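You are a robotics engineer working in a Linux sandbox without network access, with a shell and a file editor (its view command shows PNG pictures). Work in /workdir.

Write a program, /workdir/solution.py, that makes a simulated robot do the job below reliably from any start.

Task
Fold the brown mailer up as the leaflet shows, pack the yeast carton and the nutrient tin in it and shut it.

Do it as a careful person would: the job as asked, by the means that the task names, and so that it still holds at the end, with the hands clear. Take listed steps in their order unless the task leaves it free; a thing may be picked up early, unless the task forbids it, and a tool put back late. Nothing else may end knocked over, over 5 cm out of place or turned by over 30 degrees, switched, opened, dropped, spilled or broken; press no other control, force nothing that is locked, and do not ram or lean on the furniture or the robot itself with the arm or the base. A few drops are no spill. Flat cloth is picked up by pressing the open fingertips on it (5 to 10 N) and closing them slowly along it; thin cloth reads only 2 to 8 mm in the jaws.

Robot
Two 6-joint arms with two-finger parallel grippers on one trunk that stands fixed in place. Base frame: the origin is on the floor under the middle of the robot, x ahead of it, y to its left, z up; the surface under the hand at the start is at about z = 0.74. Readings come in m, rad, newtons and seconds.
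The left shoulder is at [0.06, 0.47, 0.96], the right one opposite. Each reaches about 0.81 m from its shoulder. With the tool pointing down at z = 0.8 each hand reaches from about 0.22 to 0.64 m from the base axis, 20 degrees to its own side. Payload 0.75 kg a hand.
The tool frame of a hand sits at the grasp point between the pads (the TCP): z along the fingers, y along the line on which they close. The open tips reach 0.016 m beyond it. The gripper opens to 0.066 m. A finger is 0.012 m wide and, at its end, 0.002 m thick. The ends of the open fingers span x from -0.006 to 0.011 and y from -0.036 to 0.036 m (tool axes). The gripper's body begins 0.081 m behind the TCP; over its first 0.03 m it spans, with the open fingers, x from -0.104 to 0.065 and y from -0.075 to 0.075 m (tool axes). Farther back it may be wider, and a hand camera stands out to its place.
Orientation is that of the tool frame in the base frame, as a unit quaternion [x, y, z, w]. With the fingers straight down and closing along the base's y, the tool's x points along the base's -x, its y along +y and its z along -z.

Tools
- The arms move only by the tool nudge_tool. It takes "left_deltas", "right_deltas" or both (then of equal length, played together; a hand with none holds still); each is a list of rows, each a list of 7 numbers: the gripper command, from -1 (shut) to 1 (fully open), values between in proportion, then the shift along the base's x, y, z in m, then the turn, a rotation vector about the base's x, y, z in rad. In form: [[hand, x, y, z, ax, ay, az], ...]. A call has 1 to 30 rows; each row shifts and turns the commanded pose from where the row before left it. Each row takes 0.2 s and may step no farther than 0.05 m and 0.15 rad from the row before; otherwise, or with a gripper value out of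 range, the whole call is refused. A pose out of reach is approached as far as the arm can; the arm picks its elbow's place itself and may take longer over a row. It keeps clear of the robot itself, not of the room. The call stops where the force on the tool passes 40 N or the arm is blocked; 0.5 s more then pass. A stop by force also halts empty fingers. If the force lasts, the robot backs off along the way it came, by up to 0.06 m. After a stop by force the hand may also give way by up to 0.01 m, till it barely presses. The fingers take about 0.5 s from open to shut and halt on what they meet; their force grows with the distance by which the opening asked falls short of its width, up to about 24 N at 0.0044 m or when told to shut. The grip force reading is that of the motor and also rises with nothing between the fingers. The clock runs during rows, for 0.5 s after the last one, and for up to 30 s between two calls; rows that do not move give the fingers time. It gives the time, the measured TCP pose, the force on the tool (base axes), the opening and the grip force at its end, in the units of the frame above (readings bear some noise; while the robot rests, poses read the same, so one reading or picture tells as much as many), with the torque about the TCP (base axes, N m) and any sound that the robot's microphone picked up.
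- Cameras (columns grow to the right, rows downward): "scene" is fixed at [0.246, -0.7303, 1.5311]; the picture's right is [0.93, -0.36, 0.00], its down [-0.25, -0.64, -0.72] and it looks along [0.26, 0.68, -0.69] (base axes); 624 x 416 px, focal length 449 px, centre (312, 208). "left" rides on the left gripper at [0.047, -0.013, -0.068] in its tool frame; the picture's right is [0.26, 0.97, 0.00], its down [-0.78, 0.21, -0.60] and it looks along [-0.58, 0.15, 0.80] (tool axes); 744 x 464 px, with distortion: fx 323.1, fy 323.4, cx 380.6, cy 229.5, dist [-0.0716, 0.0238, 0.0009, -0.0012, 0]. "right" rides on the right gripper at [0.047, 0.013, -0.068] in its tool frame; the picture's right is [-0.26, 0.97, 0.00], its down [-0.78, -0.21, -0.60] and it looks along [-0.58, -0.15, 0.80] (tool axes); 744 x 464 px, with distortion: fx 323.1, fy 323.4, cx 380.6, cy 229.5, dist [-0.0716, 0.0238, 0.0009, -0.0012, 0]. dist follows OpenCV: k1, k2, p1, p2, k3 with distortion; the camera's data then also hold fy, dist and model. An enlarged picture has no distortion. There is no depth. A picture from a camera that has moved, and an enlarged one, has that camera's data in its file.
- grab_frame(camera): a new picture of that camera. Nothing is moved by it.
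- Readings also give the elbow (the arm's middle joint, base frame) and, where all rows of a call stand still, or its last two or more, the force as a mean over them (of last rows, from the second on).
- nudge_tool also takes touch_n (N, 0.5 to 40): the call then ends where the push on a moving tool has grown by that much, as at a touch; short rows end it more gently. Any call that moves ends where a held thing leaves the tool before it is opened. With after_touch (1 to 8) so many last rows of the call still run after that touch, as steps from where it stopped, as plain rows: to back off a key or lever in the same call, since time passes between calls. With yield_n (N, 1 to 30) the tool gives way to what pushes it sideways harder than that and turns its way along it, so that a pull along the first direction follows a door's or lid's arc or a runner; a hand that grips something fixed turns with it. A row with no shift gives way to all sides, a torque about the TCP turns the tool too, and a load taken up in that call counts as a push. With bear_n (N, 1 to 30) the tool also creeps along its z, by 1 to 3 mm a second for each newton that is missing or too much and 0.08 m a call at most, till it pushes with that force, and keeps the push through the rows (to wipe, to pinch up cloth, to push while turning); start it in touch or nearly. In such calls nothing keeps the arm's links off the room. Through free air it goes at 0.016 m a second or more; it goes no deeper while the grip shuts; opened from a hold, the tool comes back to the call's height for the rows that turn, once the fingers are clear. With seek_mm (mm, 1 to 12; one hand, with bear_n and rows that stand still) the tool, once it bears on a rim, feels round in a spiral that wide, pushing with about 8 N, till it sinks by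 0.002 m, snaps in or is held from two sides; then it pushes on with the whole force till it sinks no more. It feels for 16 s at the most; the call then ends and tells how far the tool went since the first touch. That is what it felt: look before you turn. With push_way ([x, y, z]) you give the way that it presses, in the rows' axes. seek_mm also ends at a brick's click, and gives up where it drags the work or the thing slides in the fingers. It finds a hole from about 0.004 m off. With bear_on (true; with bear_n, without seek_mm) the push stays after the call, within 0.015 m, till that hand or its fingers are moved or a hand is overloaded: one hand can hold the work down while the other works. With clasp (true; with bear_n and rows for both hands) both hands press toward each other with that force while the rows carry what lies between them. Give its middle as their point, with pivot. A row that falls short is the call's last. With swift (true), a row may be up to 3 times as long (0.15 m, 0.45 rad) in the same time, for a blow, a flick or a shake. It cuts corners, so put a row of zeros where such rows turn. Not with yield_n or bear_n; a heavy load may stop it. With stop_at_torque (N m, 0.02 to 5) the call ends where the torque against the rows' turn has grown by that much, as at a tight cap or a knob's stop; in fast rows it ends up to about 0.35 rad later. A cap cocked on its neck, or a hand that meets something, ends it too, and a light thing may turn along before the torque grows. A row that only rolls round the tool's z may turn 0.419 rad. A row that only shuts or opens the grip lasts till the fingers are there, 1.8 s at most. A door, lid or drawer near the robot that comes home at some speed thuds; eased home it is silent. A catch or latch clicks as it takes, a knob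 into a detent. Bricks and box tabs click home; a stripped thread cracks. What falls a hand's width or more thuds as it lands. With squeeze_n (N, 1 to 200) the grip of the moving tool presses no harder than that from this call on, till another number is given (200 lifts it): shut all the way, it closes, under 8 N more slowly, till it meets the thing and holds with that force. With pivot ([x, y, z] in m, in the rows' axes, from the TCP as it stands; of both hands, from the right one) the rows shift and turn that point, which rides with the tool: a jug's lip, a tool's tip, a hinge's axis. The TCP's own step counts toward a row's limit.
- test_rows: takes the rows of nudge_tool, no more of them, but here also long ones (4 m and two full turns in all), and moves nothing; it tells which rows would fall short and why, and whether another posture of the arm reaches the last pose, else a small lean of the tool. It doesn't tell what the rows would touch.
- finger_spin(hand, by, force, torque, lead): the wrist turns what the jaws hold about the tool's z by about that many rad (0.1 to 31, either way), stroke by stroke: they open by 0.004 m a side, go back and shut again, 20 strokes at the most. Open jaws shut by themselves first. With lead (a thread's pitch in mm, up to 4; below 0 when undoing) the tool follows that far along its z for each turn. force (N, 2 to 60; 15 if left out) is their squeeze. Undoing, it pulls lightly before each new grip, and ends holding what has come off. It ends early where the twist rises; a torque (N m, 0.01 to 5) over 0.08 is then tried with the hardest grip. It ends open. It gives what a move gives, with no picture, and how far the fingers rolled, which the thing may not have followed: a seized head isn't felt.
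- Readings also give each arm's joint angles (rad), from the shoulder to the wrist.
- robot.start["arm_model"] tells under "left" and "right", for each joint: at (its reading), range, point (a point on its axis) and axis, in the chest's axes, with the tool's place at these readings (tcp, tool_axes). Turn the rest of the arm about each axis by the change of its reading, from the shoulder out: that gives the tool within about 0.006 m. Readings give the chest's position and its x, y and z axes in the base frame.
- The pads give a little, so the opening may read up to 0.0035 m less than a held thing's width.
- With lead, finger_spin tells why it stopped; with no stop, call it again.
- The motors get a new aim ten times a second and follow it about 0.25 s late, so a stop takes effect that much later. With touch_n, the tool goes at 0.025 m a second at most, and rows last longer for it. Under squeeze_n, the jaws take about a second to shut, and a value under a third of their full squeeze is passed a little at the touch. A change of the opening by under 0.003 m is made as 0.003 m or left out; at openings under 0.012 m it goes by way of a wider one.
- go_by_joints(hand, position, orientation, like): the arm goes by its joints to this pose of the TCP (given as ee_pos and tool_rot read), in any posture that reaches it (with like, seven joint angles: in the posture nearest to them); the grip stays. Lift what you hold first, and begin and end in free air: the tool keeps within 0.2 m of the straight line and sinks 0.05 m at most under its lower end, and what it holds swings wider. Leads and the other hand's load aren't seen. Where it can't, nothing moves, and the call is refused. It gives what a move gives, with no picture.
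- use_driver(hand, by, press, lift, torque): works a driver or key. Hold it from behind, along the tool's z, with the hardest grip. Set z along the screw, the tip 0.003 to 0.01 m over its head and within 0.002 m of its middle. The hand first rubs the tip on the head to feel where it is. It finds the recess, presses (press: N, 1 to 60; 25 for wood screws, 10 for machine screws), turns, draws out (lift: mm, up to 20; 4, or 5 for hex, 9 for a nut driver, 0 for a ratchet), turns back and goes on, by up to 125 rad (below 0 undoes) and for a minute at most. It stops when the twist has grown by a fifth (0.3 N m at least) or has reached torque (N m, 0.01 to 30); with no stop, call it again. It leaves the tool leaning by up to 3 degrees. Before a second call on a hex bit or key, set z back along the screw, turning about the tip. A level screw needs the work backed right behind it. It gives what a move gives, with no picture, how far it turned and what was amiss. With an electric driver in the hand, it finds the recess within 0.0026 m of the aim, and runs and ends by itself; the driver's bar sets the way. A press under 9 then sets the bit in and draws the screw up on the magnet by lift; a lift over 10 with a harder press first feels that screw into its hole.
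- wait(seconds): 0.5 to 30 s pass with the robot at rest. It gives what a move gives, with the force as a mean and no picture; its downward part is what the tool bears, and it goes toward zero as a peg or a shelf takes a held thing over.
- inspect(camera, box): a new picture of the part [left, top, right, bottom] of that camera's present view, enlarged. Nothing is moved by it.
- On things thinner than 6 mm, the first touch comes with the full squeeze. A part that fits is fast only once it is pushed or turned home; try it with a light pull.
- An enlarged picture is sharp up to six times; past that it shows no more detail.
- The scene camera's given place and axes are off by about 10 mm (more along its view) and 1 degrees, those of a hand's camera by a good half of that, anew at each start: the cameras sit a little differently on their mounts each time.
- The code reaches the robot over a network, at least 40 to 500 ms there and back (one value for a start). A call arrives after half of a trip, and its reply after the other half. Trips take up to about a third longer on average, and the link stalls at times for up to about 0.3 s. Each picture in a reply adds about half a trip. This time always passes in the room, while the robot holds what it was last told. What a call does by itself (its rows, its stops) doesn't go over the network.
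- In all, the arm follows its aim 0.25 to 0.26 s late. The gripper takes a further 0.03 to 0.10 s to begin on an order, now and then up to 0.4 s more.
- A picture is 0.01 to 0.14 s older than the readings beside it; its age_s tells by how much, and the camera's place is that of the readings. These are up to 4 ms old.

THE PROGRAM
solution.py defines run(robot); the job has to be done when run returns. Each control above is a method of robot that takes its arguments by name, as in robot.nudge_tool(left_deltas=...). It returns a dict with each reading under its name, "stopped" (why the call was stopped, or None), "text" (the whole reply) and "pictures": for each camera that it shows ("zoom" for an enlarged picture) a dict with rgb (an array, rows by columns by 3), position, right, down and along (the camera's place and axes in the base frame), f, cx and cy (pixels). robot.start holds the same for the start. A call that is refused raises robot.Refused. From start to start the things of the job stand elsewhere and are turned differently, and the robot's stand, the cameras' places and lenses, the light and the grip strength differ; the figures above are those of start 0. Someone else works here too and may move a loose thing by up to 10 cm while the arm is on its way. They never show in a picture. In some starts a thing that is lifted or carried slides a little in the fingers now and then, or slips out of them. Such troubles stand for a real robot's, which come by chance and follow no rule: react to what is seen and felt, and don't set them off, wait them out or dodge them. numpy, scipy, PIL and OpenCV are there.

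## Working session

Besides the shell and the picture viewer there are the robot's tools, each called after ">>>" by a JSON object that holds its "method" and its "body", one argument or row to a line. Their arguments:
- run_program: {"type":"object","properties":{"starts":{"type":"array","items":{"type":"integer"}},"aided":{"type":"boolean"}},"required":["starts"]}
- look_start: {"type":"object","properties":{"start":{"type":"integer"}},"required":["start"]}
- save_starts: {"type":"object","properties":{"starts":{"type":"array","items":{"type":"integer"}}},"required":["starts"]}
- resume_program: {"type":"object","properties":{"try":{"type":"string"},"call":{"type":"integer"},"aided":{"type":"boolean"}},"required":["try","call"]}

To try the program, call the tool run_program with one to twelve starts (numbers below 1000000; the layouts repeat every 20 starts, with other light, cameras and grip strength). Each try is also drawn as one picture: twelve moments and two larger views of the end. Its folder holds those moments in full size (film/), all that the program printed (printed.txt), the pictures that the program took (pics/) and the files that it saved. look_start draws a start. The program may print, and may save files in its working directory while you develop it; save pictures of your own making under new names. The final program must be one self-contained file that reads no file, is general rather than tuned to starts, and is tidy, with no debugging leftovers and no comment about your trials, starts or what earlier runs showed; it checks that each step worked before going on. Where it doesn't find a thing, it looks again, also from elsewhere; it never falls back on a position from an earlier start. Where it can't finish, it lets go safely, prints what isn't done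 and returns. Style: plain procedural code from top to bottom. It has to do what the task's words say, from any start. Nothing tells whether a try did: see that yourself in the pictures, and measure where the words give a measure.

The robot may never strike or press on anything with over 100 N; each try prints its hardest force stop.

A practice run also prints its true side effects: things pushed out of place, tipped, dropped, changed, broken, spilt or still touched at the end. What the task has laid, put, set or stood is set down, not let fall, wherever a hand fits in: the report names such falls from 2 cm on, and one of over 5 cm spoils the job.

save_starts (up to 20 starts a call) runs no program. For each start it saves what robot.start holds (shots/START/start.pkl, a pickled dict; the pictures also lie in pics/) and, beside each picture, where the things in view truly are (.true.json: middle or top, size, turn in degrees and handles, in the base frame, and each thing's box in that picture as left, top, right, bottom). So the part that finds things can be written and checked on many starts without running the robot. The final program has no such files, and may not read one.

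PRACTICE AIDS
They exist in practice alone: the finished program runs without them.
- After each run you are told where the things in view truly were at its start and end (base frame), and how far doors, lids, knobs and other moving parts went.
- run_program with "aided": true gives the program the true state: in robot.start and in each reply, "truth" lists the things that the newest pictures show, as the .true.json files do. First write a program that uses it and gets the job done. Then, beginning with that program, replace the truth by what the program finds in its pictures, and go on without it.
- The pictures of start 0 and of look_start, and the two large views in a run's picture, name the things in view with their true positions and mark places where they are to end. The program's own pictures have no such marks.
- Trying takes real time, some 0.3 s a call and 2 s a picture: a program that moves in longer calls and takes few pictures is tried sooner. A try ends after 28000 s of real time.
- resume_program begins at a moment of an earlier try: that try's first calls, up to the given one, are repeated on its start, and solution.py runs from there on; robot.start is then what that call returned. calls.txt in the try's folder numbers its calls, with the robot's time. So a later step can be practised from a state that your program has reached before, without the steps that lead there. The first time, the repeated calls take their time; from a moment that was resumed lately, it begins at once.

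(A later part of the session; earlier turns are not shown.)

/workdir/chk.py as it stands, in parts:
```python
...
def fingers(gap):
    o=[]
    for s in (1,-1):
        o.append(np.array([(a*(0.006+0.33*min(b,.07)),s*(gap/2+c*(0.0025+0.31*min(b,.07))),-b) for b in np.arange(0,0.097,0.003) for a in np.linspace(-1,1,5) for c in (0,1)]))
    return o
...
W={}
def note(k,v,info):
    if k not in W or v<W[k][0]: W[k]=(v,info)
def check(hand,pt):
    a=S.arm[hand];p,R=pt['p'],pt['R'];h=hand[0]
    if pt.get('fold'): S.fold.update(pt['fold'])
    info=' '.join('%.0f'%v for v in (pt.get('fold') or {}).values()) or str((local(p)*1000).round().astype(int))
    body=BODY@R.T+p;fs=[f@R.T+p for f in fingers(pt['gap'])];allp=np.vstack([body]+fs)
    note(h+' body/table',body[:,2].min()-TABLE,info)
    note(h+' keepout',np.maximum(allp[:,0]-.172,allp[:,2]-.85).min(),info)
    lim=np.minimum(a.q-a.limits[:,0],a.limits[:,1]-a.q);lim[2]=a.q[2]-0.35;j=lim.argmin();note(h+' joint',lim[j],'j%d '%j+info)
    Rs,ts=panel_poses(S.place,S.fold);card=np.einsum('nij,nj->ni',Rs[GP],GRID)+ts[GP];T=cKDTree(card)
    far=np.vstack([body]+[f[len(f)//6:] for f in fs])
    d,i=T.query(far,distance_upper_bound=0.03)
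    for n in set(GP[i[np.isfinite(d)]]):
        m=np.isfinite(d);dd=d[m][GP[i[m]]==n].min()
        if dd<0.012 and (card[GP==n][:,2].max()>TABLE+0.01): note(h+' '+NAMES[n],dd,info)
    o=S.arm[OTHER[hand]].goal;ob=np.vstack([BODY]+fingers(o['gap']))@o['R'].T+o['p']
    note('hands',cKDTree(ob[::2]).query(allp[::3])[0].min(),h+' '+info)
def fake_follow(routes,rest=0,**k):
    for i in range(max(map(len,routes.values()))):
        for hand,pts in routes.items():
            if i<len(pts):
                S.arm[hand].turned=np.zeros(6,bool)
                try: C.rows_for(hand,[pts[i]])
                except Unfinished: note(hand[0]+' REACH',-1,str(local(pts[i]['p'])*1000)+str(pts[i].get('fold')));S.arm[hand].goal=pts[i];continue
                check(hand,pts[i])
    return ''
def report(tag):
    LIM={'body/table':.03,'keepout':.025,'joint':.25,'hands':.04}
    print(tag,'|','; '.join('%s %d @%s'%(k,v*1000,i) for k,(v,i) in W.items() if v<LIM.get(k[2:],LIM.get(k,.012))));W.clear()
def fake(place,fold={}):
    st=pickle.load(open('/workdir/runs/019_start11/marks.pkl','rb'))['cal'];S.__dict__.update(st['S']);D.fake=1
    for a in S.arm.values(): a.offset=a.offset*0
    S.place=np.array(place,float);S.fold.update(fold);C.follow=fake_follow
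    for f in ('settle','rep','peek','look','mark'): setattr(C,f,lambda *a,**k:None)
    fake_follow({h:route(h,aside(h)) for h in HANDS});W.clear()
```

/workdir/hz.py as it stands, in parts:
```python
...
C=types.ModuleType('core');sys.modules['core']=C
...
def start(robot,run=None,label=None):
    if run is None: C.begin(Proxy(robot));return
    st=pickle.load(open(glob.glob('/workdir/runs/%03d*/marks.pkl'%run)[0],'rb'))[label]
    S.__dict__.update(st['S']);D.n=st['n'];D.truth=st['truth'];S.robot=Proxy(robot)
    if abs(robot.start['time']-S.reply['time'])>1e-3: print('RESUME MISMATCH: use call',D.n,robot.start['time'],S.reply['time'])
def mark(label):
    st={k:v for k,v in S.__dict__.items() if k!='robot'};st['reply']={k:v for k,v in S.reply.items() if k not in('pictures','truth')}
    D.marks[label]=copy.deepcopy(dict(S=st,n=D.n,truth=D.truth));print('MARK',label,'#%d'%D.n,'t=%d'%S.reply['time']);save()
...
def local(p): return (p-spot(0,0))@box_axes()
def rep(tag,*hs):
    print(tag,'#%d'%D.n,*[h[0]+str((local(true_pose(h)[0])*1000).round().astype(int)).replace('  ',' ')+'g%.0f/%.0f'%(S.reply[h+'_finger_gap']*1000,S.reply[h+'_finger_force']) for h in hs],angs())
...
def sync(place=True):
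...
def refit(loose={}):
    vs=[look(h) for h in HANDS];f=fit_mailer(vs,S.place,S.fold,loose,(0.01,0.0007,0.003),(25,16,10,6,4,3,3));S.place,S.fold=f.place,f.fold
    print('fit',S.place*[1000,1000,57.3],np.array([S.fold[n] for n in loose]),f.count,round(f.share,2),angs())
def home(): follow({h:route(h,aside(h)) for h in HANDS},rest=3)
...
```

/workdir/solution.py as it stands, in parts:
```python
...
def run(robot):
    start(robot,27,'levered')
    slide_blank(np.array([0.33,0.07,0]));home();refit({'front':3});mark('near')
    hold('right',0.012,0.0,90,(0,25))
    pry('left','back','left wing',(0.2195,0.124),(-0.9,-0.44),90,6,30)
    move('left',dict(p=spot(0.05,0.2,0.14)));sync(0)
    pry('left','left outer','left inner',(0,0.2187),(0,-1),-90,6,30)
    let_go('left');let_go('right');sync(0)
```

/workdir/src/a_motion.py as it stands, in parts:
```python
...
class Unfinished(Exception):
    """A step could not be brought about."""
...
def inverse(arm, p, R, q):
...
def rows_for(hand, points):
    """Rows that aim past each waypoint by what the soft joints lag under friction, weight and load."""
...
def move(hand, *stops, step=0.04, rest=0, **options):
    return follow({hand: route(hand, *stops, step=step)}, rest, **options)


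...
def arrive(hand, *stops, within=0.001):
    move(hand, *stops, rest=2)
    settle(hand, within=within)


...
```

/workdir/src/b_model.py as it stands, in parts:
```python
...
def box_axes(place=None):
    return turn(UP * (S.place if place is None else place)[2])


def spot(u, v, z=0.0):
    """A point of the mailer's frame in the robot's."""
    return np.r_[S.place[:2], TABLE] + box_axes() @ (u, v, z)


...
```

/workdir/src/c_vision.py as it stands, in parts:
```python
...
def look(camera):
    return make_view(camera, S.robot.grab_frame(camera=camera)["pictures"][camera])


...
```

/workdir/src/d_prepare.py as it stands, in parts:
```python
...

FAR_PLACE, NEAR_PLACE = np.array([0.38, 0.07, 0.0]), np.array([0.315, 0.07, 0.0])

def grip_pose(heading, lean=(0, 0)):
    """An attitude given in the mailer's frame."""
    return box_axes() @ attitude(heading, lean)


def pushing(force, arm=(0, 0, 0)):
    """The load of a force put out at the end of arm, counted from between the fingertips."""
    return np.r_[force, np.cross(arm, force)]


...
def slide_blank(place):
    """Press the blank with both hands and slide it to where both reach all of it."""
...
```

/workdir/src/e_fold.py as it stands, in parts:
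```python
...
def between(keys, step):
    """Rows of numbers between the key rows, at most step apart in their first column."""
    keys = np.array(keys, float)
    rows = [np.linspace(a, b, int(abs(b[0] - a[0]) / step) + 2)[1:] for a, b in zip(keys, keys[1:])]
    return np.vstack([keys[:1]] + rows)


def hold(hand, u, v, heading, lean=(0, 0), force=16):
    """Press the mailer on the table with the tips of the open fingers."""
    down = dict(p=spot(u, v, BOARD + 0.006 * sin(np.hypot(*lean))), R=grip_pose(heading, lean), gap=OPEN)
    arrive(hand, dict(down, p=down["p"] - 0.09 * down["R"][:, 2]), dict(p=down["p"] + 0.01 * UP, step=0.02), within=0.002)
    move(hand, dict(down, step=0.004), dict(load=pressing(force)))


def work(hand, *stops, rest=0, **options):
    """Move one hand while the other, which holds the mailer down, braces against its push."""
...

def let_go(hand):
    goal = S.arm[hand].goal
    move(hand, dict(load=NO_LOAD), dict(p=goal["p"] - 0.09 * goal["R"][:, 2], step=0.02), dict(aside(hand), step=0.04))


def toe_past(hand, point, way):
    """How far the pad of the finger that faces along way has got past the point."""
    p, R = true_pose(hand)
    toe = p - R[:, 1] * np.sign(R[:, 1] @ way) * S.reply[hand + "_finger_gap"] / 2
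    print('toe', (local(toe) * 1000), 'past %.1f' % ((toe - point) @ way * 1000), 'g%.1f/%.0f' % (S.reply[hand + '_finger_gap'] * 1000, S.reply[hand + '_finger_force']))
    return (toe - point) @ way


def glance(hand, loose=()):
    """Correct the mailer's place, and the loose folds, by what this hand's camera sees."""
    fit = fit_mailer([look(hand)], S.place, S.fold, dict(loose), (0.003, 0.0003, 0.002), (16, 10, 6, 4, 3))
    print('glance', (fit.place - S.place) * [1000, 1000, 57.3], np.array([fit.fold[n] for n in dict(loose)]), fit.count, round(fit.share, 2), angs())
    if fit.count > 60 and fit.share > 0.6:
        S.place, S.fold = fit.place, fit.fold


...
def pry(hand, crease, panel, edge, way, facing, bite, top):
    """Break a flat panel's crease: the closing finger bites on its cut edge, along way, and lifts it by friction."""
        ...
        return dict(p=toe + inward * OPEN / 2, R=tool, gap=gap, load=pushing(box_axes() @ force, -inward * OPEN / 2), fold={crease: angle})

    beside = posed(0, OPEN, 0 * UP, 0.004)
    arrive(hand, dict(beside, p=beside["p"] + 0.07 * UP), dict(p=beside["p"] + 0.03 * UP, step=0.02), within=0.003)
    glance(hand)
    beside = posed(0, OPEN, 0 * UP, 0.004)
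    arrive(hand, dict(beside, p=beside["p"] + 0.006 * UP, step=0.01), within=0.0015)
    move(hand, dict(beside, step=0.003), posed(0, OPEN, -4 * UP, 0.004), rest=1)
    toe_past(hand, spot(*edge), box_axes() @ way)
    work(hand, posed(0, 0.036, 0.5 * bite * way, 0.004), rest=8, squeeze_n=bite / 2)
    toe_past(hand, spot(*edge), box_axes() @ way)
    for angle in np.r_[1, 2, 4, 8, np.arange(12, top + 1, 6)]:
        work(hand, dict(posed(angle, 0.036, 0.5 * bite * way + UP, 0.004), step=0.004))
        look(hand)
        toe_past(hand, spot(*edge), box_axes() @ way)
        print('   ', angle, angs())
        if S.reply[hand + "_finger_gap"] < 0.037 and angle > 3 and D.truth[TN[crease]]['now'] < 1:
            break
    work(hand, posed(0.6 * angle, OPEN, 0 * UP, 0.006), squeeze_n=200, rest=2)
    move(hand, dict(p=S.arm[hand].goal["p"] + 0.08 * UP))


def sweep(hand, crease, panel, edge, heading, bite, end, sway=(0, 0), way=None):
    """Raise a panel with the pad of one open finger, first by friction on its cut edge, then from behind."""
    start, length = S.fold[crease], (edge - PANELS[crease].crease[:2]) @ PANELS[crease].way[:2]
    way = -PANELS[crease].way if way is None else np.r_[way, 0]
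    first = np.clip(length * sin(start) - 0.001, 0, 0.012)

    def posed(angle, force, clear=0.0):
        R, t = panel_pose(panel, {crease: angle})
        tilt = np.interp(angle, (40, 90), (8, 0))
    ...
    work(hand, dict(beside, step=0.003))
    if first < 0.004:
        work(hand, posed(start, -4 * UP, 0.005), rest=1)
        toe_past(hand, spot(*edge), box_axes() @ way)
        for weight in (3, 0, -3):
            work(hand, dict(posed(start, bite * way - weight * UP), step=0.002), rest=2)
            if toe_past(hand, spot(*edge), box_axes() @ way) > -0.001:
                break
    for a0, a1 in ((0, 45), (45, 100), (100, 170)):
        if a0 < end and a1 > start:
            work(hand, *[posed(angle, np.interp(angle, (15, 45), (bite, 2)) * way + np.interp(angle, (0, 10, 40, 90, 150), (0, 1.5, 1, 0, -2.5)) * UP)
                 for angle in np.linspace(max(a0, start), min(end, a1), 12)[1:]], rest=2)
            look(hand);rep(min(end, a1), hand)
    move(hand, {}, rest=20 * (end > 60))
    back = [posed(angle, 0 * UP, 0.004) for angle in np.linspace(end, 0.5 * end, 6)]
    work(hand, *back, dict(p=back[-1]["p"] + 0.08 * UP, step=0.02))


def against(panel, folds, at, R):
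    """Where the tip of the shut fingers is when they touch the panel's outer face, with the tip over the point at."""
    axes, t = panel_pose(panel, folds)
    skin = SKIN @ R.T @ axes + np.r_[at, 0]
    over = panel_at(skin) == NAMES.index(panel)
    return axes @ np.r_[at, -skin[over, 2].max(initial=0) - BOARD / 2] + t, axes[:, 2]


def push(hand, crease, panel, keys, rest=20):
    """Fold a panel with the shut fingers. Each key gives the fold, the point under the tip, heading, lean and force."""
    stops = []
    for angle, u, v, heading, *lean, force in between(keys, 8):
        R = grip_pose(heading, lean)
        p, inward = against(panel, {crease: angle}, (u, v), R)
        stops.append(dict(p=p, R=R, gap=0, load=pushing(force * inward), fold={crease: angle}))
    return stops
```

>>> {"method": "resume_program", "body": {
  "try": "027_start0",
  "call": 88,
  "aided": true
}}

```text
start 0: the program ran to its end; ended at 242 s after 66 calls; force stops 0; side effects: none; picture: runs/032_start0/film.png
truly, at the start (base frame, m): brown mailer middle [0.336, 0.055, 0.741], turned -100.0 degrees; yeast carton middle [0.536, 0.36, 0.749], turned -179.0 degrees; brown mailer inside top [0.34, 0.054, 0.743], turned -100.0 degrees; nutrient tin middle [0.466, -0.263, 0.749], turned 156.0 degrees; brown mailer left outer wall middle [0.357, 0.177, 0.741], turned to 0.0 degrees (shut 90.0, open 0.0); brown mailer left front ear middle [0.267, 0.186, 0.741], turned to -0.0 degrees (shut 90.0, open 0.0); brown mailer left wall top middle [0.363, 0.21, 0.741], turned to 0.0 degrees (shut 90.0, open 0.0); brown mailer left inner wall middle [0.369, 0.243, 0.741], turned to 0.0 degrees (shut 90.0, open 0.0); brown mailer front wall middle [0.245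, 0.071, 0.741], turned to 0.0 degrees (shut 90.0, open 0.0); brown mailer left back ear middle [0.445, 0.155, 0.741], turned to 0.0 degrees (shut 90.0, open 0.0); brown mailer right outer wall middle [0.314, -0.067, 0.741], turned to 0.0 degrees (shut 90.0, open 0.0); brown mailer right front ear middle [0.226, -0.045, 0.741], turned to -0.0 degrees (shut 90.0, open 0.0); brown mailer right wall top middle [0.309, -0.101, 0.741], turned to 0.0 degrees (shut 90.0, open 0.0); brown mailer right inner wall middle [0.303, -0.134, 0.741], turned to 0.0 degrees (shut 90.0, open 0.0); brown mailer back wall middle [0.427, 0.039, 0.741], turned to -0.0 degrees (shut 90.0, open 0.0); brown mailer right back ear middle [0.405, -0.076, 0.741], turned to 0.0 degrees (shut 90.0, open 0.0)
truly, at the end (base frame, m): brown mailer middle [0.331, 0.068, 0.742], turned -89.0 degrees; yeast carton middle [0.536, 0.36, 0.749], turned -179.0 degrees; brown mailer inside top [0.335, 0.068, 0.743], turned -89.0 degrees; nutrient tin middle [0.466, -0.263, 0.749], turned 156.0 degrees; brown mailer left inner wall middle [0.326, 0.259, 0.742], turned to -0.2 degrees (shut 90.0, open 0.0); brown mailer right inner wall middle [0.336, -0.123, 0.742], turned to 0.0 degrees (shut 90.0, open 0.0); brown mailer left wall top middle [0.327, 0.226, 0.742], turned to -0.2 degrees (shut 90.0, open 0.0); brown mailer right wall top middle [0.335, -0.09, 0.742], turned to 0.0 degrees (shut 90.0, open 0.0); brown mailer left front ear middle [0.239, 0.183, 0.75], turned to 0.0 degrees (shut 90.0, open 0.0); brown mailer left outer wall middle [0.328, 0.192, 0.742], turned to 0.2 degrees (shut 90.0, open 0.0); brown mailer right front ear middle [0.245, -0.052, 0.75], turned to 0.0 degrees (shut 90.0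, open 0.0); brown mailer right outer wall middle [0.334, -0.056, 0.742], turned to 0.1 degrees (shut 90.0, open 0.0); brown mailer left back ear middle [0.419, 0.187, 0.743], turned to 0.0 degrees (shut 90.0, open 0.0); brown mailer right back ear middle [0.425, -0.047, 0.743], turned to 0.0 degrees (shut 90.0, open 0.0); brown mailer front wall middle [0.241, 0.065, 0.751], turned to 17.5 degrees (shut 90.0, open 0.0); brown mailer left lid wing middle [0.512, 0.177, 0.747], turned to 0.5 degrees (shut 90.0, open 0.0)
truly, parts that move: brown mailer left outer wall turns from 90 (shut) to 0 (open) degrees: 0 at the start, 0 to 5.4 on the way, 0.2 at the end; brown mailer left front ear turns from 90 (shut) to 0 (open) degrees: -0 at the start, -0 to -0 on the way, 0 at the end; brown mailer left wall top turns from 90 (shut) to 0 (open) degrees: 0 at the start, -0.2 to 8.3 on the way, -0.2 at the end; brown mailer left inner wall turns from 90 (shut) to 0 (open) degrees: 0 at the start, -0.2 to 7.9 on the way, -0.2 at the end; brown mailer front wall turns from 90 (shut) to 0 (open) degrees: 0 at the start, 0 to 17.5 on the way, 17.5 at the end; brown mailer left back ear turns from 90 (shut) to 0 (open) degrees: 0 at the start, 0 to 0 on the way, 0 at the end; brown mailer right outer wall turns from 90 (shut) to 0 (open) degrees: 0 at the start, 0 to 0.1 on the way, 0.1 at the end; brown mailer right front ear turns from 90 (shut) to 0 (open) degrees: -0 at the start, -0 to -0 on the way, 0 at the end
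RESUME MISMATCH: use call 88 149.1 148.4
fit [334.9  71.3   1.1] [17.4] 822 1.0 F=18 @332,68,1
MARK near #97 t=164
glance [1.7 0.4 0.1] [] 153 0.87 F=18 @332,69,1
toe [224.7 125.4  -0.6] past -5.3 g65.7/0
toe [220.5 123.3  -0.3] past -0.6 g56.1/3
toe [220.  123.1   3.2] past -0.1 g55.8/3
    1 B=1 F=18 llw=2 @332,69,1
toe [220.1 123.3   6.2] past -0.2 g55.8/2
    2 B=2 F=18 llw=2 @332,69,1
toe [219.1 123.8  12.1] past 0.4 g56.1/3
    4 B=2 F=18 Lid=2 llw=3 @332,69,1
toe [216.8 125.   22.2] past 2.0 g56.4/3
    8 B=4 F=18 Lid=5 llw=5 @331,69,2
toe [215.3 124.8  31.3] past 3.4 g55.8/2
    12 B=6 F=18 Lid=6 llw=7 @331,69,2
toe [210.7 124.4  47.5] past 7.7 g55.8/2
    18 B=10 F=18 Lid=9 llw=10 @331,69,2
toe [204.4 124.1  62.4] past 13.5 g55.8/2
    24 B=13 F=18 Lid=11 llw=13 @331,69,2
toe [196.3 123.7  77.8] past 21.0 g55.4/2
    30 B=18 F=18 Lid=13 llw=14 @331,69,2
sync #131 B=2 F=18 Tk=1 @331,69,2 unseen ['Tk', 'lfe', 'llw', 'rlw']
glance [-2.   1.1  0.5] [] 151 0.99 B=2 F=18 @331,69,2
toe [  0.2 222.6  -0. ] past -3.9 g65.7/0
toe [  2.1 218.6   0.5] past 0.1 g58.7/3
toe [  2.2 218.5   3.7] past 0.2 g56.1/5
    1 B=2 F=18 low=2 @331,69,2
toe [  2.3 218.5   6.7] past 0.2 g55.1/3
    2 B=2 F=18 low=2 lwt=1 @331,69,2
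toe [  2.7 217.8  10.9] past 0.9 g52.8/4
    4 B=2 F=18 liw=2 low=3 lwt=2 @332,69,1
toe [  2.8 216.1  20.3] past 2.6 g52.1/3
    8 B=2 F=18 liw=6 low=3 lwt=7 @332,69,1
toe [  2.9 213.9  29.6] past 4.8 g52.1/2
    12 B=2 F=18 liw=8 low=5 lwt=8 @332,69,1
toe [  1.4 197.9  45.5] past 20.8 g35.6/0
    18 B=2 F=18 @332,69,1
sync #154 B=2 F=18 Tk=1 @331,68,1 unseen ['B', 'Lid', 'Tk', 'rlw']
```

```bash
cd /workdir
python3 - <<'E'
s=open('src/e_fold.py').read()
a=s.index('    toe_past(hand, spot(*edge), box_axes() @ way)\n    work(hand, posed(0, 0.036');b=s.index('def sweep(')
s=s[:a]+'''    work(hand, posed(0, 0.036, 0.5 * bite * way, 0.004), rest=8, squeeze_n=bite / 2)
    toe_past(hand, spot(*edge), box_axes() @ way)
    work(hand, *[dict(posed(angle, 0.036, 0.5 * bite * way + UP, 0.004), step=0.005) for angle in np.r_[1, 2, np.arange(4, top + 1, 4)]], rest=3)
    look(hand);rep('pry', hand)
    work(hand, posed(top, OPEN, 0 * UP, 0.004), *[posed(angle, OPEN, 0 * UP, 0.012) for angle in np.linspace(top, 0.4 * top, 5)], squeeze_n=200)
    move(hand, dict(p=S.arm[hand].goal["p"] + 0.06 * UP))


'''+s[b:]
a=s.index('def push(')
s=s[:a]+'''def push(hand, crease, panel, keys, rest=20):
    """Fold a panel with the shut fingers. Each key gives the fold, the point under the tip, heading, lean and force."""
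    def posed(key, clear=0.0):
        angle, u, v, heading, *lean, force = key
        R = grip_pose(heading, lean)
        p, inward = against(panel, {crease: angle}, (u, v), R)
        return dict(p=p - clear * inward, R=R, gap=0, load=pushing(force * inward * (clear == 0)), fold={crease: angle})

    path = between(keys, 6)
    path = path[path[:, 0] >= min(S.fold[crease], path[-2, 0]) - 6]
    beside = posed(path[0], 0.008)
    arrive(hand, dict(beside, p=beside["p"] - 0.08 * beside["R"][:, 2]), dict(beside, step=0.02), within=0.002)
    for part in np.array_split(path, 3):
        work(hand, *map(posed, part), rest=1)
        look(hand);rep(part[-1, 0], hand)
    move(hand, {}, rest=rest)
    back = [posed(key, 0.005) for key in path[::-2] if key[0] > 0.52 * path[-1, 0]]
    work(hand, *back, dict(p=back[-1]["p"] - 0.08 * back[-1]["R"][:, 2], step=0.02))


def ear_keys(hand, end, top=152):
    s = SIDE[hand]
    if end == "front":
        keys = [(-20, -0.082, 0.132, -90, 18, -12, 1), (20, -0.082, 0.132, -90, 18, -14, 2.5), (90, -0.082, 0.132, -90, 0, -22, 1.5), (top, -0.082, 0.132, -90, -12, -25, 2)]
    else:
        keys = [(-20, 0.082, 0.135, -90, -15, -35, 1), (20, 0.082, 0.135, -90, -15, -35, 2.5), (90, 0.082, 0.132, -90, 10, -35, 1.5), (top, 0.082, 0.132, -90, 28, -20, 2)]
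    return np.array(keys) * (1, 1, s, s, 1, s, 1)
'''
open('src/e_fold.py','w').write(s)
E
cat > t5.py <<'E'
from chk import *
C.glance=C.toe_past=lambda *a,**k:0
C.angs=lambda:''
C.print=lambda *a,**k:0
for x in (0.345,):
  fake((x,0.07,0),dict(front=87,back=0))
  S.reply=dict(S.reply,left_finger_gap=.05,right_finger_gap=.05)
  C.hold('right',0.012,0.01,90,(0,25));report('hold')
  C.pry('left','back','left wing',(0.2300,0.094),(-0.944,-0.33),90,6,48);report('back')
  S.fold['back']=20
  C.let_go('right');C.hold('right',0.0,-0.19,-90,(0,15));W.clear()
  C.sweep('left','back','left wing',(0.2260,0.105),90,3,150,(20,10));report('sweep')
  S.fold['back']=86
  for h in HANDS:
    o=OTHER[h];s=SIDE[h]
    C.let_go(o);C.let_go(h);W.clear()
    C.hold(o,0.0,-s*0.04,s*90,(6,s*30));report('hold')
    for e in ('front','back'):
      C.move(h,dict(p=spot(0,s*0.22,0.14)));W.clear()
      C.push(h,h+' '+e+' ear',h+' '+e+' ear',ear_keys(h,e));report(h+e);S.fold[h+' '+e+' ear']=90
E
python3 t5.py
```

```text
hold | 
back | l joint -100 @j1 0; l REACH -1000 @[203.1  84.6  75.7]{'back': 0}; l left wing 7 @8; l lid 5 @40; l tuck 6 @48
sweep | l REACH -1000 @[201.1  87.9 121.2]{'back': 20}; l keepout 20 @150; l joint -2163 @j2 150; l left wing 2 @85
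hold | r right front ear 0 @[  0 -40   6]; r front 1 @[  0 -40   9]
leftfront | l keepout -10 @-3; l joint -2458 @j2 -3; hands 12 @r [  0 -40   6]; l left front ear 1 @55; r front 1 @[  0 -40   6]; r right front ear 0 @[  0 -40   6]
leftback | l joint -2238 @j2 84; hands 1 @l 152; l left back ear 1 @26; l left wing 2 @-3; r front 1 @[  0 -40   6]; r right front ear 0 @[  0 -40   6]; l left front ear 10 @152
hold | l joint -2201 @j2 84; l left front ear 1 @84; l left back ear 0 @84; l front 1 @84
rightfront | r keepout -10 @-3; hands 12 @r 152; r right front ear 1 @55; l joint -2124 @j4 84; l front 1 @84; l left front ear 1 @84; l left back ear 1 @84
rightback | hands 2 @r 152; r right back ear 1 @26; r right wing 2 @-3; l joint -2124 @j4 84; l front 1 @84; l left front ear 1 @84; l left back ear 1 @84; r right front ear 10 @152
```

```bash
cd /workdir && python3 - <<'E'
s=open('chk.py').read()
s=s.replace("                try: C.rows_for(hand,[pts[i]])\n                except Unfinished: note(hand[0]+' REACH',-1,str(local(pts[i]['p'])*1000)+str(pts[i].get('fold')));S.arm[hand].goal=pts[i];continue",
"""                old=copy.copy(S.arm[hand])
                try:
                    C.rows_for(hand,[pts[i]])
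                    if S.arm[hand].q[2]<0.05 or np.abs(S.arm[hand].q-old.q).max()>1.2: raise Unfinished()
                except Unfinished: note(hand[0]+' REACH',-1,str(local(pts[i]['p'])*1000)+str(pts[i].get('fold')));S.arm[hand]=old;old.goal=pts[i];continue""")
s=s.replace("    for f in ('settle','rep','peek','look','mark'):","    C.angs=lambda:'';S.reply=dict(S.reply,left_finger_gap=.05,right_finger_gap=.05)\n    for f in ('settle','rep','peek','look','mark','glance','print','toe_past'):")
s=s.replace("setattr(C,f,lambda *a,**k:None)","setattr(C,f,lambda *a,**k:0)")
open('chk.py','w').write(s)
s=open('src/e_fold.py').read()
s=s.replace("keys = [(-20, -0.082, 0.132, -90, 18, -12, 1), (20, -0.082, 0.132, -90, 18, -14, 2.5), (90, -0.082, 0.132, -90, 0, -22, 1.5), (top, -0.082, 0.132, -90, -12, -25, 2)]",
"keys = [(-20, -0.08, 0.136, -90, 12, -10, 1), (20, -0.08, 0.136, -90, 12, -14, 2.5), (90, -0.08, 0.134, -90, 0, -22, 1.5), (top, -0.08, 0.134, -90, -8, -25, 2)]")
s=s.replace("keys = [(-20, 0.082, 0.135, -90, -15, -35, 1), (20, 0.082, 0.135, -90, -15, -35, 2.5), (90, 0.082, 0.132, -90, 10, -35, 1.5), (top, 0.082, 0.132, -90, 28, -20, 2)]",
"keys = [(-20, 0.08, 0.136, -90, -12, -42, 1), (20, 0.08, 0.136, -90, -12, -42, 2.5), (90, 0.08, 0.134, -90, 15, -38, 1.5), (top, 0.08, 0.134, -90, 26, -18, 2)]")
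open('src/e_fold.py','w').write(s)
s=open('src/d_prepare.py').read()
s=s.replace("np.array([0.315, 0.07, 0.0])","np.array([0.325, 0.07, 0.0])")
open('src/d_prepare.py','w').write(s)
E
cat > t5.py <<'E'
from chk import *
fake(NEAR_PLACE)
C.hold('right',0.0,0.01,90,(0,25));report('hold')
C.pry('left','back','left wing',(0.2275,0.101),(-0.944,-0.33),90,6,48);report('back')
fake(FAR_PLACE,dict(front=86,back=20))
C.hold('right',0.0,-0.19,-90,(0,15));W.clear()
C.sweep('left','back','left wing',(0.2260,0.105),90,3,150,(20,10));report('sweep')
for e,pl in (('front',FAR_PLACE),('back',NEAR_PLACE)):
  for h in HANDS:
    fake(pl,{'front':86,'back':86,'left front ear':90*(e=='back'),'right front ear':90*(e=='back')})
    o=OTHER[h];s=SIDE[h]
    C.hold(o,0.0,-s*0.135,s*90,(0,s*25));report('hold')
    C.move(h,dict(p=spot(0,s*0.22,0.14)));W.clear()
    C.push(h,h+' '+e+' ear',h+' '+e+' ear',ear_keys(h,e));report(h+e)
E
python3 t5.py
```

```text
hold | 
back | l joint 123 @j1 0; l left wing 7 @8; l lid 9 @44
sweep | l joint 174 @j1 20; l left wing 2 @85
hold | 
leftfront | l keepout 24 @-3; l left front ear 1 @-3; l left wing 6 @118
hold | 
rightfront | r keepout 24 @-3; r right front ear 1 @-3; r right wing 6 @118
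hold | 
leftback | l joint -2556 @j5 152; l left back ear 1 @20; l left wing 6 @152; l left front ear 5 @141; l lid 8 @152; l front 11 @152
hold | 
rightback | r right back ear 1 @20; r right wing 6 @152; r right front ear 5 @141; r lid 8 @152; r front 11 @152; r REACH -1000 @[ 17.4 -88.3  23.1]{'right back ear': np.float64(106.9090909090909)}
```

```bash
cd /workdir && python3 - <<'E'
s=open('chk.py').read()
s=s.replace("lim[2]=a.q[2]-0.35;","lim[2]=a.q[2]-0.35;lim[4]=min(lim[4],a.q[4]-0.1);")
open('chk.py','w').write(s)
E
cat > t6.py <<'E'
from chk import *
np.set_printoptions(precision=2)
fake(NEAR_PLACE)
a=S.arm['left'];print(a.limits.T)
for tip in ((0.07,0.135,0.02),(0.02,0.095,0.02),(0.02,0.055,0.02),(0,0.1,0.06),(0.06,0.11,0.16),(0.06,0.0,0.22)):
  print(tip)
  for lu in (-15,0,15,30):
    row=[]
    for lv in (0,-15,-30,-45):
      try: q=inverse(a,spot(*tip),grip_pose(-90,(lu,lv)),a.q);row.append('%5.2f/%5.2f/%5.2f'%(q[1],q[3],q[4]))
      except Unfinished: row.append('       -         ')
    print('  ',lu,*row)
E
python3 t6.py
```

```text
[[-3.05 -1.82  0.03 -3.05 -1.83 -3.05]
 [ 3.05  1.22  3.11  3.05  2.2   3.05]]
(0.07, 0.135, 0.02)
   -15  0.69/ 0.16/ 1.13  0.63/ 0.43/ 0.97  0.63/ 0.76/ 0.92  0.68/ 1.08/ 0.99
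   0  0.56/-0.00/ 0.81  0.50/ 0.39/ 0.62  0.51/ 0.95/ 0.59  0.58/ 1.38/ 0.75
   15  0.48/-0.36/ 0.54  0.43/ 0.21/ 0.24  0.45/ 1.62/ 0.31  0.53/ 1.94/ 0.65
   30  0.47/-1.11/ 0.44  0.43/-2.16/ 0.19  0.46/-0.29/-0.42  0.57/ 2.54/ 0.79
(0.02, 0.095, 0.02)
   -15  0.65/ 0.20/ 1.07  0.58/ 0.48/ 0.88  0.57/ 0.86/ 0.81  0.62/ 1.23/ 0.89
   0  0.54/-0.00/ 0.79  0.47/ 0.38/ 0.54  0.47/ 1.08/ 0.48  0.53/ 1.61/ 0.67
   15  0.48/-0.40/ 0.57  0.41/-0.07/ 0.21  0.42/ 2.01/ 0.24  0.50/ 2.25/ 0.62
   30  0.48/-1.03/ 0.53  0.42/-1.84/ 0.27  0.44/ 0.08/-0.44  0.55/ 2.83/ 0.82
(0.02, 0.055, 0.02)
   -15  0.72/ 0.20/ 1.13  0.64/ 0.47/ 0.91  0.62/ 0.86/ 0.80  0.66/ 1.26/ 0.86
   0  0.61/-0.00/ 0.86  0.53/ 0.34/ 0.58  0.51/ 1.02/ 0.47  0.56/ 1.64/ 0.63
   15  0.55/-0.37/ 0.65  0.47/-0.15/ 0.28  0.46/ 1.89/ 0.18  0.53/ 2.32/ 0.56
   30  0.54/-0.91/ 0.60  0.48/-1.52/ 0.30  0.48/ 0.27/-0.37  0.57/-0.20/-0.74
(0, 0.1, 0.06)
   -15  0.52/ 0.20/ 1.12  0.45/ 0.46/ 0.93  0.43/ 0.83/ 0.84  0.47/ 1.20/ 0.90
   0  0.41/-0.00/ 0.86  0.33/ 0.34/ 0.61  0.31/ 0.96/ 0.52  0.37/ 1.53/ 0.67
   15  0.34/-0.36/ 0.65  0.26/-0.09/ 0.31  0.25/ 1.61/ 0.20  0.32/ 2.17/ 0.56
   30  0.33/-0.90/ 0.60  0.26/-1.44/ 0.29  0.26/ 0.20/-0.33  0.36/-0.29/-0.73
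(0.06, 0.11, 0.16)
   -15  0.48/ 0.16/ 1.48  0.39/ 0.37/ 1.29  0.34/ 0.64/ 1.17  0.34/ 0.94/ 1.14
   0  0.34/-0.00/ 1.20  0.24/ 0.25/ 0.99  0.19/ 0.62/ 0.85  0.21/ 1.05/ 0.85
   15  0.23/-0.24/ 0.95  0.13/ 0.04/ 0.68  0.08/ 0.60/ 0.50  0.10/ 1.32/ 0.56
   30  0.16/-0.61/ 0.78  0.06/-0.48/ 0.44  0.02/ 0.50/ 0.12  0.06/ 2.09/ 0.39
(0.06, 0.0, 0.22)
   -15  0.79/ 0.20/ 1.88  0.58/ 0.37/ 1.53  0.46/ 0.60/ 1.29  0.40/ 0.90/ 1.13
   0  0.59/-0.00/ 1.57  0.42/ 0.19/ 1.25  0.31/ 0.46/ 0.98  0.26/ 0.87/ 0.82
   15  0.45/-0.22/ 1.31  0.30/-0.05/ 0.98  0.20/ 0.25/ 0.67  0.16/ 0.88/ 0.49
   30  0.37/-0.51/ 1.12  0.23/-0.43/ 0.77  0.14/-0.25/ 0.40  0.11/ 1.17/ 0.12
```

```bash
cd /workdir
python3 - <<'E'
s=open('src/e_fold.py').read()
a=s.index('def ear_keys(')
s=s[:a]+'''# Keys for the left hand: fold, point under the tip (u, v), heading, lean and force. The right hand mirrors them.
FRONT_EAR = [(-20, -0.08, 0.136, -90, 12, -10, 1), (20, -0.08, 0.136, -90, 12, -12, 2.5), (90, -0.08, 0.134, -90, -2, -20, 1.5), (152, -0.08, 0.134, -90, -2, -22, 2)]
BACK_EAR_OUT = [(-20, 0.08, 0.136, -90, -12, -40, 1), (20, 0.08, 0.136, -90, -12, -40, 2.5), (105, 0.08, 0.136, -90, 5, -42, 1.5)]
BACK_EAR_IN = [(40, 0.09, 0.134, -90, 30, 0, 0), (100, 0.09, 0.134, -90, 28, 0, 1.5), (152, 0.08, 0.134, -90, 30, 0, 2)]


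def mirrored(hand, keys):
    return np.array(keys) * (1, 1, SIDE[hand], SIDE[hand], 1, SIDE[hand], 1)
'''
open('src/e_fold.py','w').write(s)
E
cat > t5.py <<'E'
from chk import *
for e,pl,keys in (('front',FAR_PLACE,[FRONT_EAR]),('back',NEAR_PLACE,[BACK_EAR_OUT,BACK_EAR_IN])):
  for h in HANDS[:]:
    fake(pl,{'front':86,'back':86,'left front ear':90*(e=='back'),'right front ear':90*(e=='back')})
    o=OTHER[h];s=SIDE[h]
    C.hold(o,0.0,-s*0.135,s*90,(0,s*25));report('hold')
    for k in keys:
      C.move(h,dict(p=spot(-0.02,s*0.2,0.14),R=grip_pose(-s*90)));report('via')
      C.push(h,h+' '+e+' ear',h+' '+e+' ear',mirrored(h,k));report(h+e);S.fold[h+' '+e+' ear']=60
E
python3 t5.py
```

```text
hold | 
via | 
leftfront | l keepout 24 @-3; l joint 136 @j4 -3; l left front ear 1 @38; l left wing 7 @107
hold | 
via | 
rightfront | r keepout 24 @-3; r right front ear 1 @38; r right wing 7 @107
hold | 
via | 
leftback | l left back ear 1 @9; l left wing 2 @48
via | 
leftback | hands 37 @r [   0 -135    5]; l left back ear 1 @135; l left wing 9 @56; l left front ear 4 @129
hold | 
via | 
rightback | r right back ear 1 @9; r right wing 2 @48
via | 
rightback | hands 37 @r 152; r right back ear 1 @135; r right wing 9 @56; r right front ear 4 @129
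```

```bash
cd /workdir && python3 - <<'E'
s=open('src/e_fold.py').read()
s=s.replace("FRONT_EAR = [(-20, -0.08, 0.136, -90, 12, -10, 1), (20, -0.08, 0.136, -90, 12, -12, 2.5), (90, -0.08, 0.134, -90, -2, -20, 1.5), (152, -0.08, 0.134, -90, -2, -22, 2)]",
"FRONT_EAR = [(-20, -0.08, 0.136, -90, 12, 0, 1), (25, -0.08, 0.136, -90, 10, -2, 2.5), (75, -0.08, 0.134, -90, -5, -18, 1.5), (152, -0.08, 0.134, -90, -4, -24, 2)]")
s=s.replace("move(hand, {}, rest=20 * (end > 60))","move(hand, {}, rest=59 * (end > 60))")
s=s.replace("for a0, a1 in ((0, 45), (45, 100), (100, 170)):","for a0, a1 in ((0, 100), (100, 170)):").replace("np.linspace(max(a0, start), min(end, a1), 12)[1:]","np.linspace(max(a0, start), min(end, a1), 16)[1:]")
open('src/e_fold.py','w').write(s)
E
cat > solution.py <<'E'
import sys,re; sys.path.insert(0,'/workdir')
from hz import *
def run(robot):
    start(robot,32,'near')
    hold('right',0.0,0.01,90,(0,25))
    pry('left','back','left wing',(0.2260,0.105),(-0.944,-0.33),90,6,50)
    let_go('left');let_go('right');refit({'front':3,'back':15,'lid':4});mark('pried')
    if S.fold['back']<8: return
    slide_blank(FAR_PLACE);home();refit({'front':3,'back':3,'lid':2})
    hold('right',0.0,-0.19,-90,(0,15))
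    sweep('left','front','front',(-0.1217,-0.025),90,3,150,(0,-15))
    move('left',dict(p=spot(0.1,0.16,0.17)));glance('left',{'back':2})
    sweep('left','back','left wing',(0.2260,0.105),90,3,156,(20,10))
    let_go('left');let_go('right')
    sync(0);refit({'front':5,'back':5,'lid':3});mark('walls')
    for h in HANDS:
        s=SIDE[h]
        hold(OTHER[h],0.0,-s*0.135,s*90,(0,s*25))
        move(h,dict(p=spot(-0.02,s*0.2,0.14),R=grip_pose(-s*90)))
        push(h,h+' front ear',h+' front ear',mirrored(h,FRONT_EAR))
        let_go(h);let_go(OTHER[h]);sync(0);refit()
    mark('fears')
E
```

```text
(no output)
```

>>> {"method": "resume_program", "body": {
  "try": "032_start0",
  "call": 97,
  "aided": true
}}

```text
start 0: the program crashed; ended at 198 s after 15 calls; force stops 0; side effects: refill is still touched; picture: runs/033_start0/film.png
truly, at the start (base frame, m): brown mailer middle [0.336, 0.055, 0.741], turned -100.0 degrees; yeast carton middle [0.536, 0.36, 0.749], turned -179.0 degrees; brown mailer inside top [0.34, 0.054, 0.743], turned -100.0 degrees; nutrient tin middle [0.466, -0.263, 0.749], turned 156.0 degrees; brown mailer left outer wall middle [0.357, 0.177, 0.741], turned to 0.0 degrees (shut 90.0, open 0.0); brown mailer left front ear middle [0.267, 0.186, 0.741], turned to -0.0 degrees (shut 90.0, open 0.0); brown mailer left wall top middle [0.363, 0.21, 0.741], turned to 0.0 degrees (shut 90.0, open 0.0); brown mailer left inner wall middle [0.369, 0.243, 0.741], turned to 0.0 degrees (shut 90.0, open 0.0); brown mailer front wall middle [0.245, 0.071, 0.741], turned to 0.0 degrees (shut 90.0, open 0.0); brown mailer left back ear middle [0.445, 0.155, 0.741], turned to 0.0 degrees (shut 90.0, open 0.0);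 brown mailer right outer wall middle [0.314, -0.067, 0.741], turned to 0.0 degrees (shut 90.0, open 0.0); brown mailer right front ear middle [0.226, -0.045, 0.741], turned to -0.0 degrees (shut 90.0, open 0.0); brown mailer right wall top middle [0.309, -0.101, 0.741], turned to 0.0 degrees (shut 90.0, open 0.0); brown mailer right inner wall middle [0.303, -0.134, 0.741], turned to 0.0 degrees (shut 90.0, open 0.0); brown mailer back wall middle [0.427, 0.039, 0.741], turned to -0.0 degrees (shut 90.0, open 0.0); brown mailer right back ear middle [0.405, -0.076, 0.741], turned to 0.0 degrees (shut 90.0, open 0.0)
truly, at the end (base frame, m): brown mailer middle [0.332, 0.069, 0.741], turned -89.0 degrees; yeast carton middle [0.536, 0.36, 0.749], turned -179.0 degrees; brown mailer inside top [0.336, 0.069, 0.743], turned -89.0 degrees; nutrient tin middle [0.466, -0.263, 0.749], turned 156.0 degrees; brown mailer front wall middle [0.241, 0.067, 0.751], turned to 17.5 degrees (shut 90.0, open 0.0); brown mailer back wall middle [0.423, 0.07, 0.746], turned to 7.7 degrees (shut 90.0, open 0.0); brown mailer left lid wing middle [0.512, 0.177, 0.756], turned to 0.6 degrees (shut 90.0, open 0.0); brown mailer left outer wall middle [0.329, 0.193, 0.742], turned to 0.0 degrees (shut 90.0, open 0.0); brown mailer right outer wall middle [0.334, -0.055, 0.742], turned to 0.0 degrees (shut 90.0, open 0.0); brown mailer left front ear middle [0.24, 0.184, 0.75], turned to 0.0 degrees (shut 90.0, open 0.0); brown mailer left back ear middle [0.42, 0.188, 0.745], turned to 0.0 degrees (shut 90.0, open 0.0); brown mailer right front ear middle [0.245, -0.051, 0.75], turned to 0.0 degrees (shut 90.0, open 0.0); brown mailer right back ear middle [0.424, -0.047, 0.745], turned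 to 0.0 degrees (shut 90.0, open 0.0); brown mailer lid middle [0.513, 0.072, 0.756], turned to -2.0 degrees (shut 90.0, open 0.0); brown mailer left wall top middle [0.328, 0.226, 0.742], turned to 0.0 degrees (shut 90.0, open 0.0); brown mailer right wall top middle [0.335, -0.089, 0.742], turned to 0.0 degrees (shut 90.0, open 0.0)
truly, parts that move: brown mailer left outer wall turns from 90 (shut) to 0 (open) degrees: 0 at the start, 0 to 0 on the way, 0 at the end; brown mailer left front ear turns from 90 (shut) to 0 (open) degrees: -0 at the start, -0 to -0 on the way, 0 at the end; brown mailer left wall top turns from 90 (shut) to 0 (open) degrees: 0 at the start, 0 to 0 on the way, 0 at the end; brown mailer left inner wall turns from 90 (shut) to 0 (open) degrees: 0 at the start, 0 to 0 on the way, -0 at the end; brown mailer front wall turns from 90 (shut) to 0 (open) degrees: 0 at the start, 0 to 17.5 on the way, 17.5 at the end; brown mailer left back ear turns from 90 (shut) to 0 (open) degrees: 0 at the start, 0 to 0 on the way, 0 at the end; brown mailer right outer wall turns from 90 (shut) to 0 (open) degrees: 0 at the start, 0 to 0 on the way, 0 at the end; brown mailer right front ear turns from 90 (shut) to 0 (open) degrees: -0 at the start, -0 to -0 on the way, 0 at the end
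RESUME MISMATCH: use call 97 165.5 164.9
glance [ 1.4 -0.1  0. ] [] 138 0.86 F=18 @332,68,1
toe [225.6 105.8  -0.7] past 0.1 g56.4/3
pry #110 l[139 90 126]g37/0 B=8 F=18 Lid=-2 @332,69,1
Traceback (most recent call last):
  File "solution.py", line 7, in run
    let_go('left');let_go('right');refit({'front':3,'back':15,'lid':4});mark('pried')
    ~~~~~~^^^^^^^^
  File "/workdir/src/e_fold.py", line 45, in let_go
    move(hand, dict(load=NO_LOAD), dict(p=goal["p"] - 0.09 * goal["R"][:, 2], step=0.02), dict(aside(hand), step=0.04))
    ~~~~^^^^^^^^^^^^^^^^^^^^^^^^^^^^^^^^^^^^^^^^^^^^^^^^^^^^^^^^^^^^^^^^^^^^^^^^^^^^^^^^^^^^^^^^^^^^^^^^^^^^^^^^^^^^^^^
  File "/workdir/src/a_motion.py", line 172, in move
    return follow({hand: route(hand, *stops, step=step)}, rest, **options)
  File "/workdir/src/a_motion.py", line 155, in follow
    rows = {hand: rows_for(hand, points) for hand, points in routes.items()}
                  ~~~~~~~~^^^^^^^^^^^^^^
  File "/workdir/src/a_motion.py", line 136, in rows_for
    arm.q = inverse(arm, point["p"], point["R"], arm.q + arm.offset) - arm.offset
            ~~~~~~~^^^^^^^^^^^^^^^^^^^^^^^^^^^^^^^^^^^^^^^^^^^^^^^^^
  File "/workdir/src/a_motion.py", line 85, in inverse
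    raise Unfinished("a pose lies out of the arm's reach")
core.Unfinished: a pose lies out of the arm's reach
```

```bash
cd /workdir && python3 - <<'E'
s=open('src/e_fold.py').read()
a=s.index('def let_go(');b=s.index('def toe_past(')
s=s[:a]+'''def let_go(hand):
    goal = S.arm[hand].goal
    move(hand, dict(load=NO_LOAD), dict(p=goal["p"] - 0.07 * goal["R"][:, 2], step=0.02))


'''+s[b:]
s=s.replace('''for angle in np.linspace(top, 0.4 * top, 5)], squeeze_n=200)
    move(hand, dict(p=S.arm[hand].goal["p"] + 0.06 * UP))''','''for angle in np.linspace(top, 0.5 * top, 5)], squeeze_n=200)
    move(hand, dict(p=S.arm[hand].goal["p"] + box_axes() @ (0, 0.05 * SIDE[hand], 0.02), step=0.02))''')
s=s.replace('''    work(hand, *[dict(posed(angle, 0.036, 0.5 * bite * way + UP, 0.004), step=0.005) for angle in np.r_[1, 2, np.arange(4, top + 1, 4)]], rest=3)
    look(hand);rep('pry', hand)
''','''    for part in np.array_split(np.r_[1, 2, np.arange(4, top + 1, 4)], 3):
        work(hand, *[dict(posed(angle, 0.036, 0.5 * bite * way + UP, 0.004), step=0.005) for angle in part])
        look(hand);rep('pry', hand)
''')
open('src/e_fold.py','w').write(s)
s=open('solution.py').read()
s=s.replace("90,6,50)","90,9,50)").replace("let_go('left');let_go('right');refit({'front':3,'back':15","let_go('right');home();refit({'front':3,'back':15")
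s=s.replace("    let_go('left');let_go('right')\n","    let_go('right');home()\n").replace("let_go(h);let_go(OTHER[h]);","let_go(OTHER[h]);home();")
open('solution.py','w').write(s)
E
```

```text
(no output)
```

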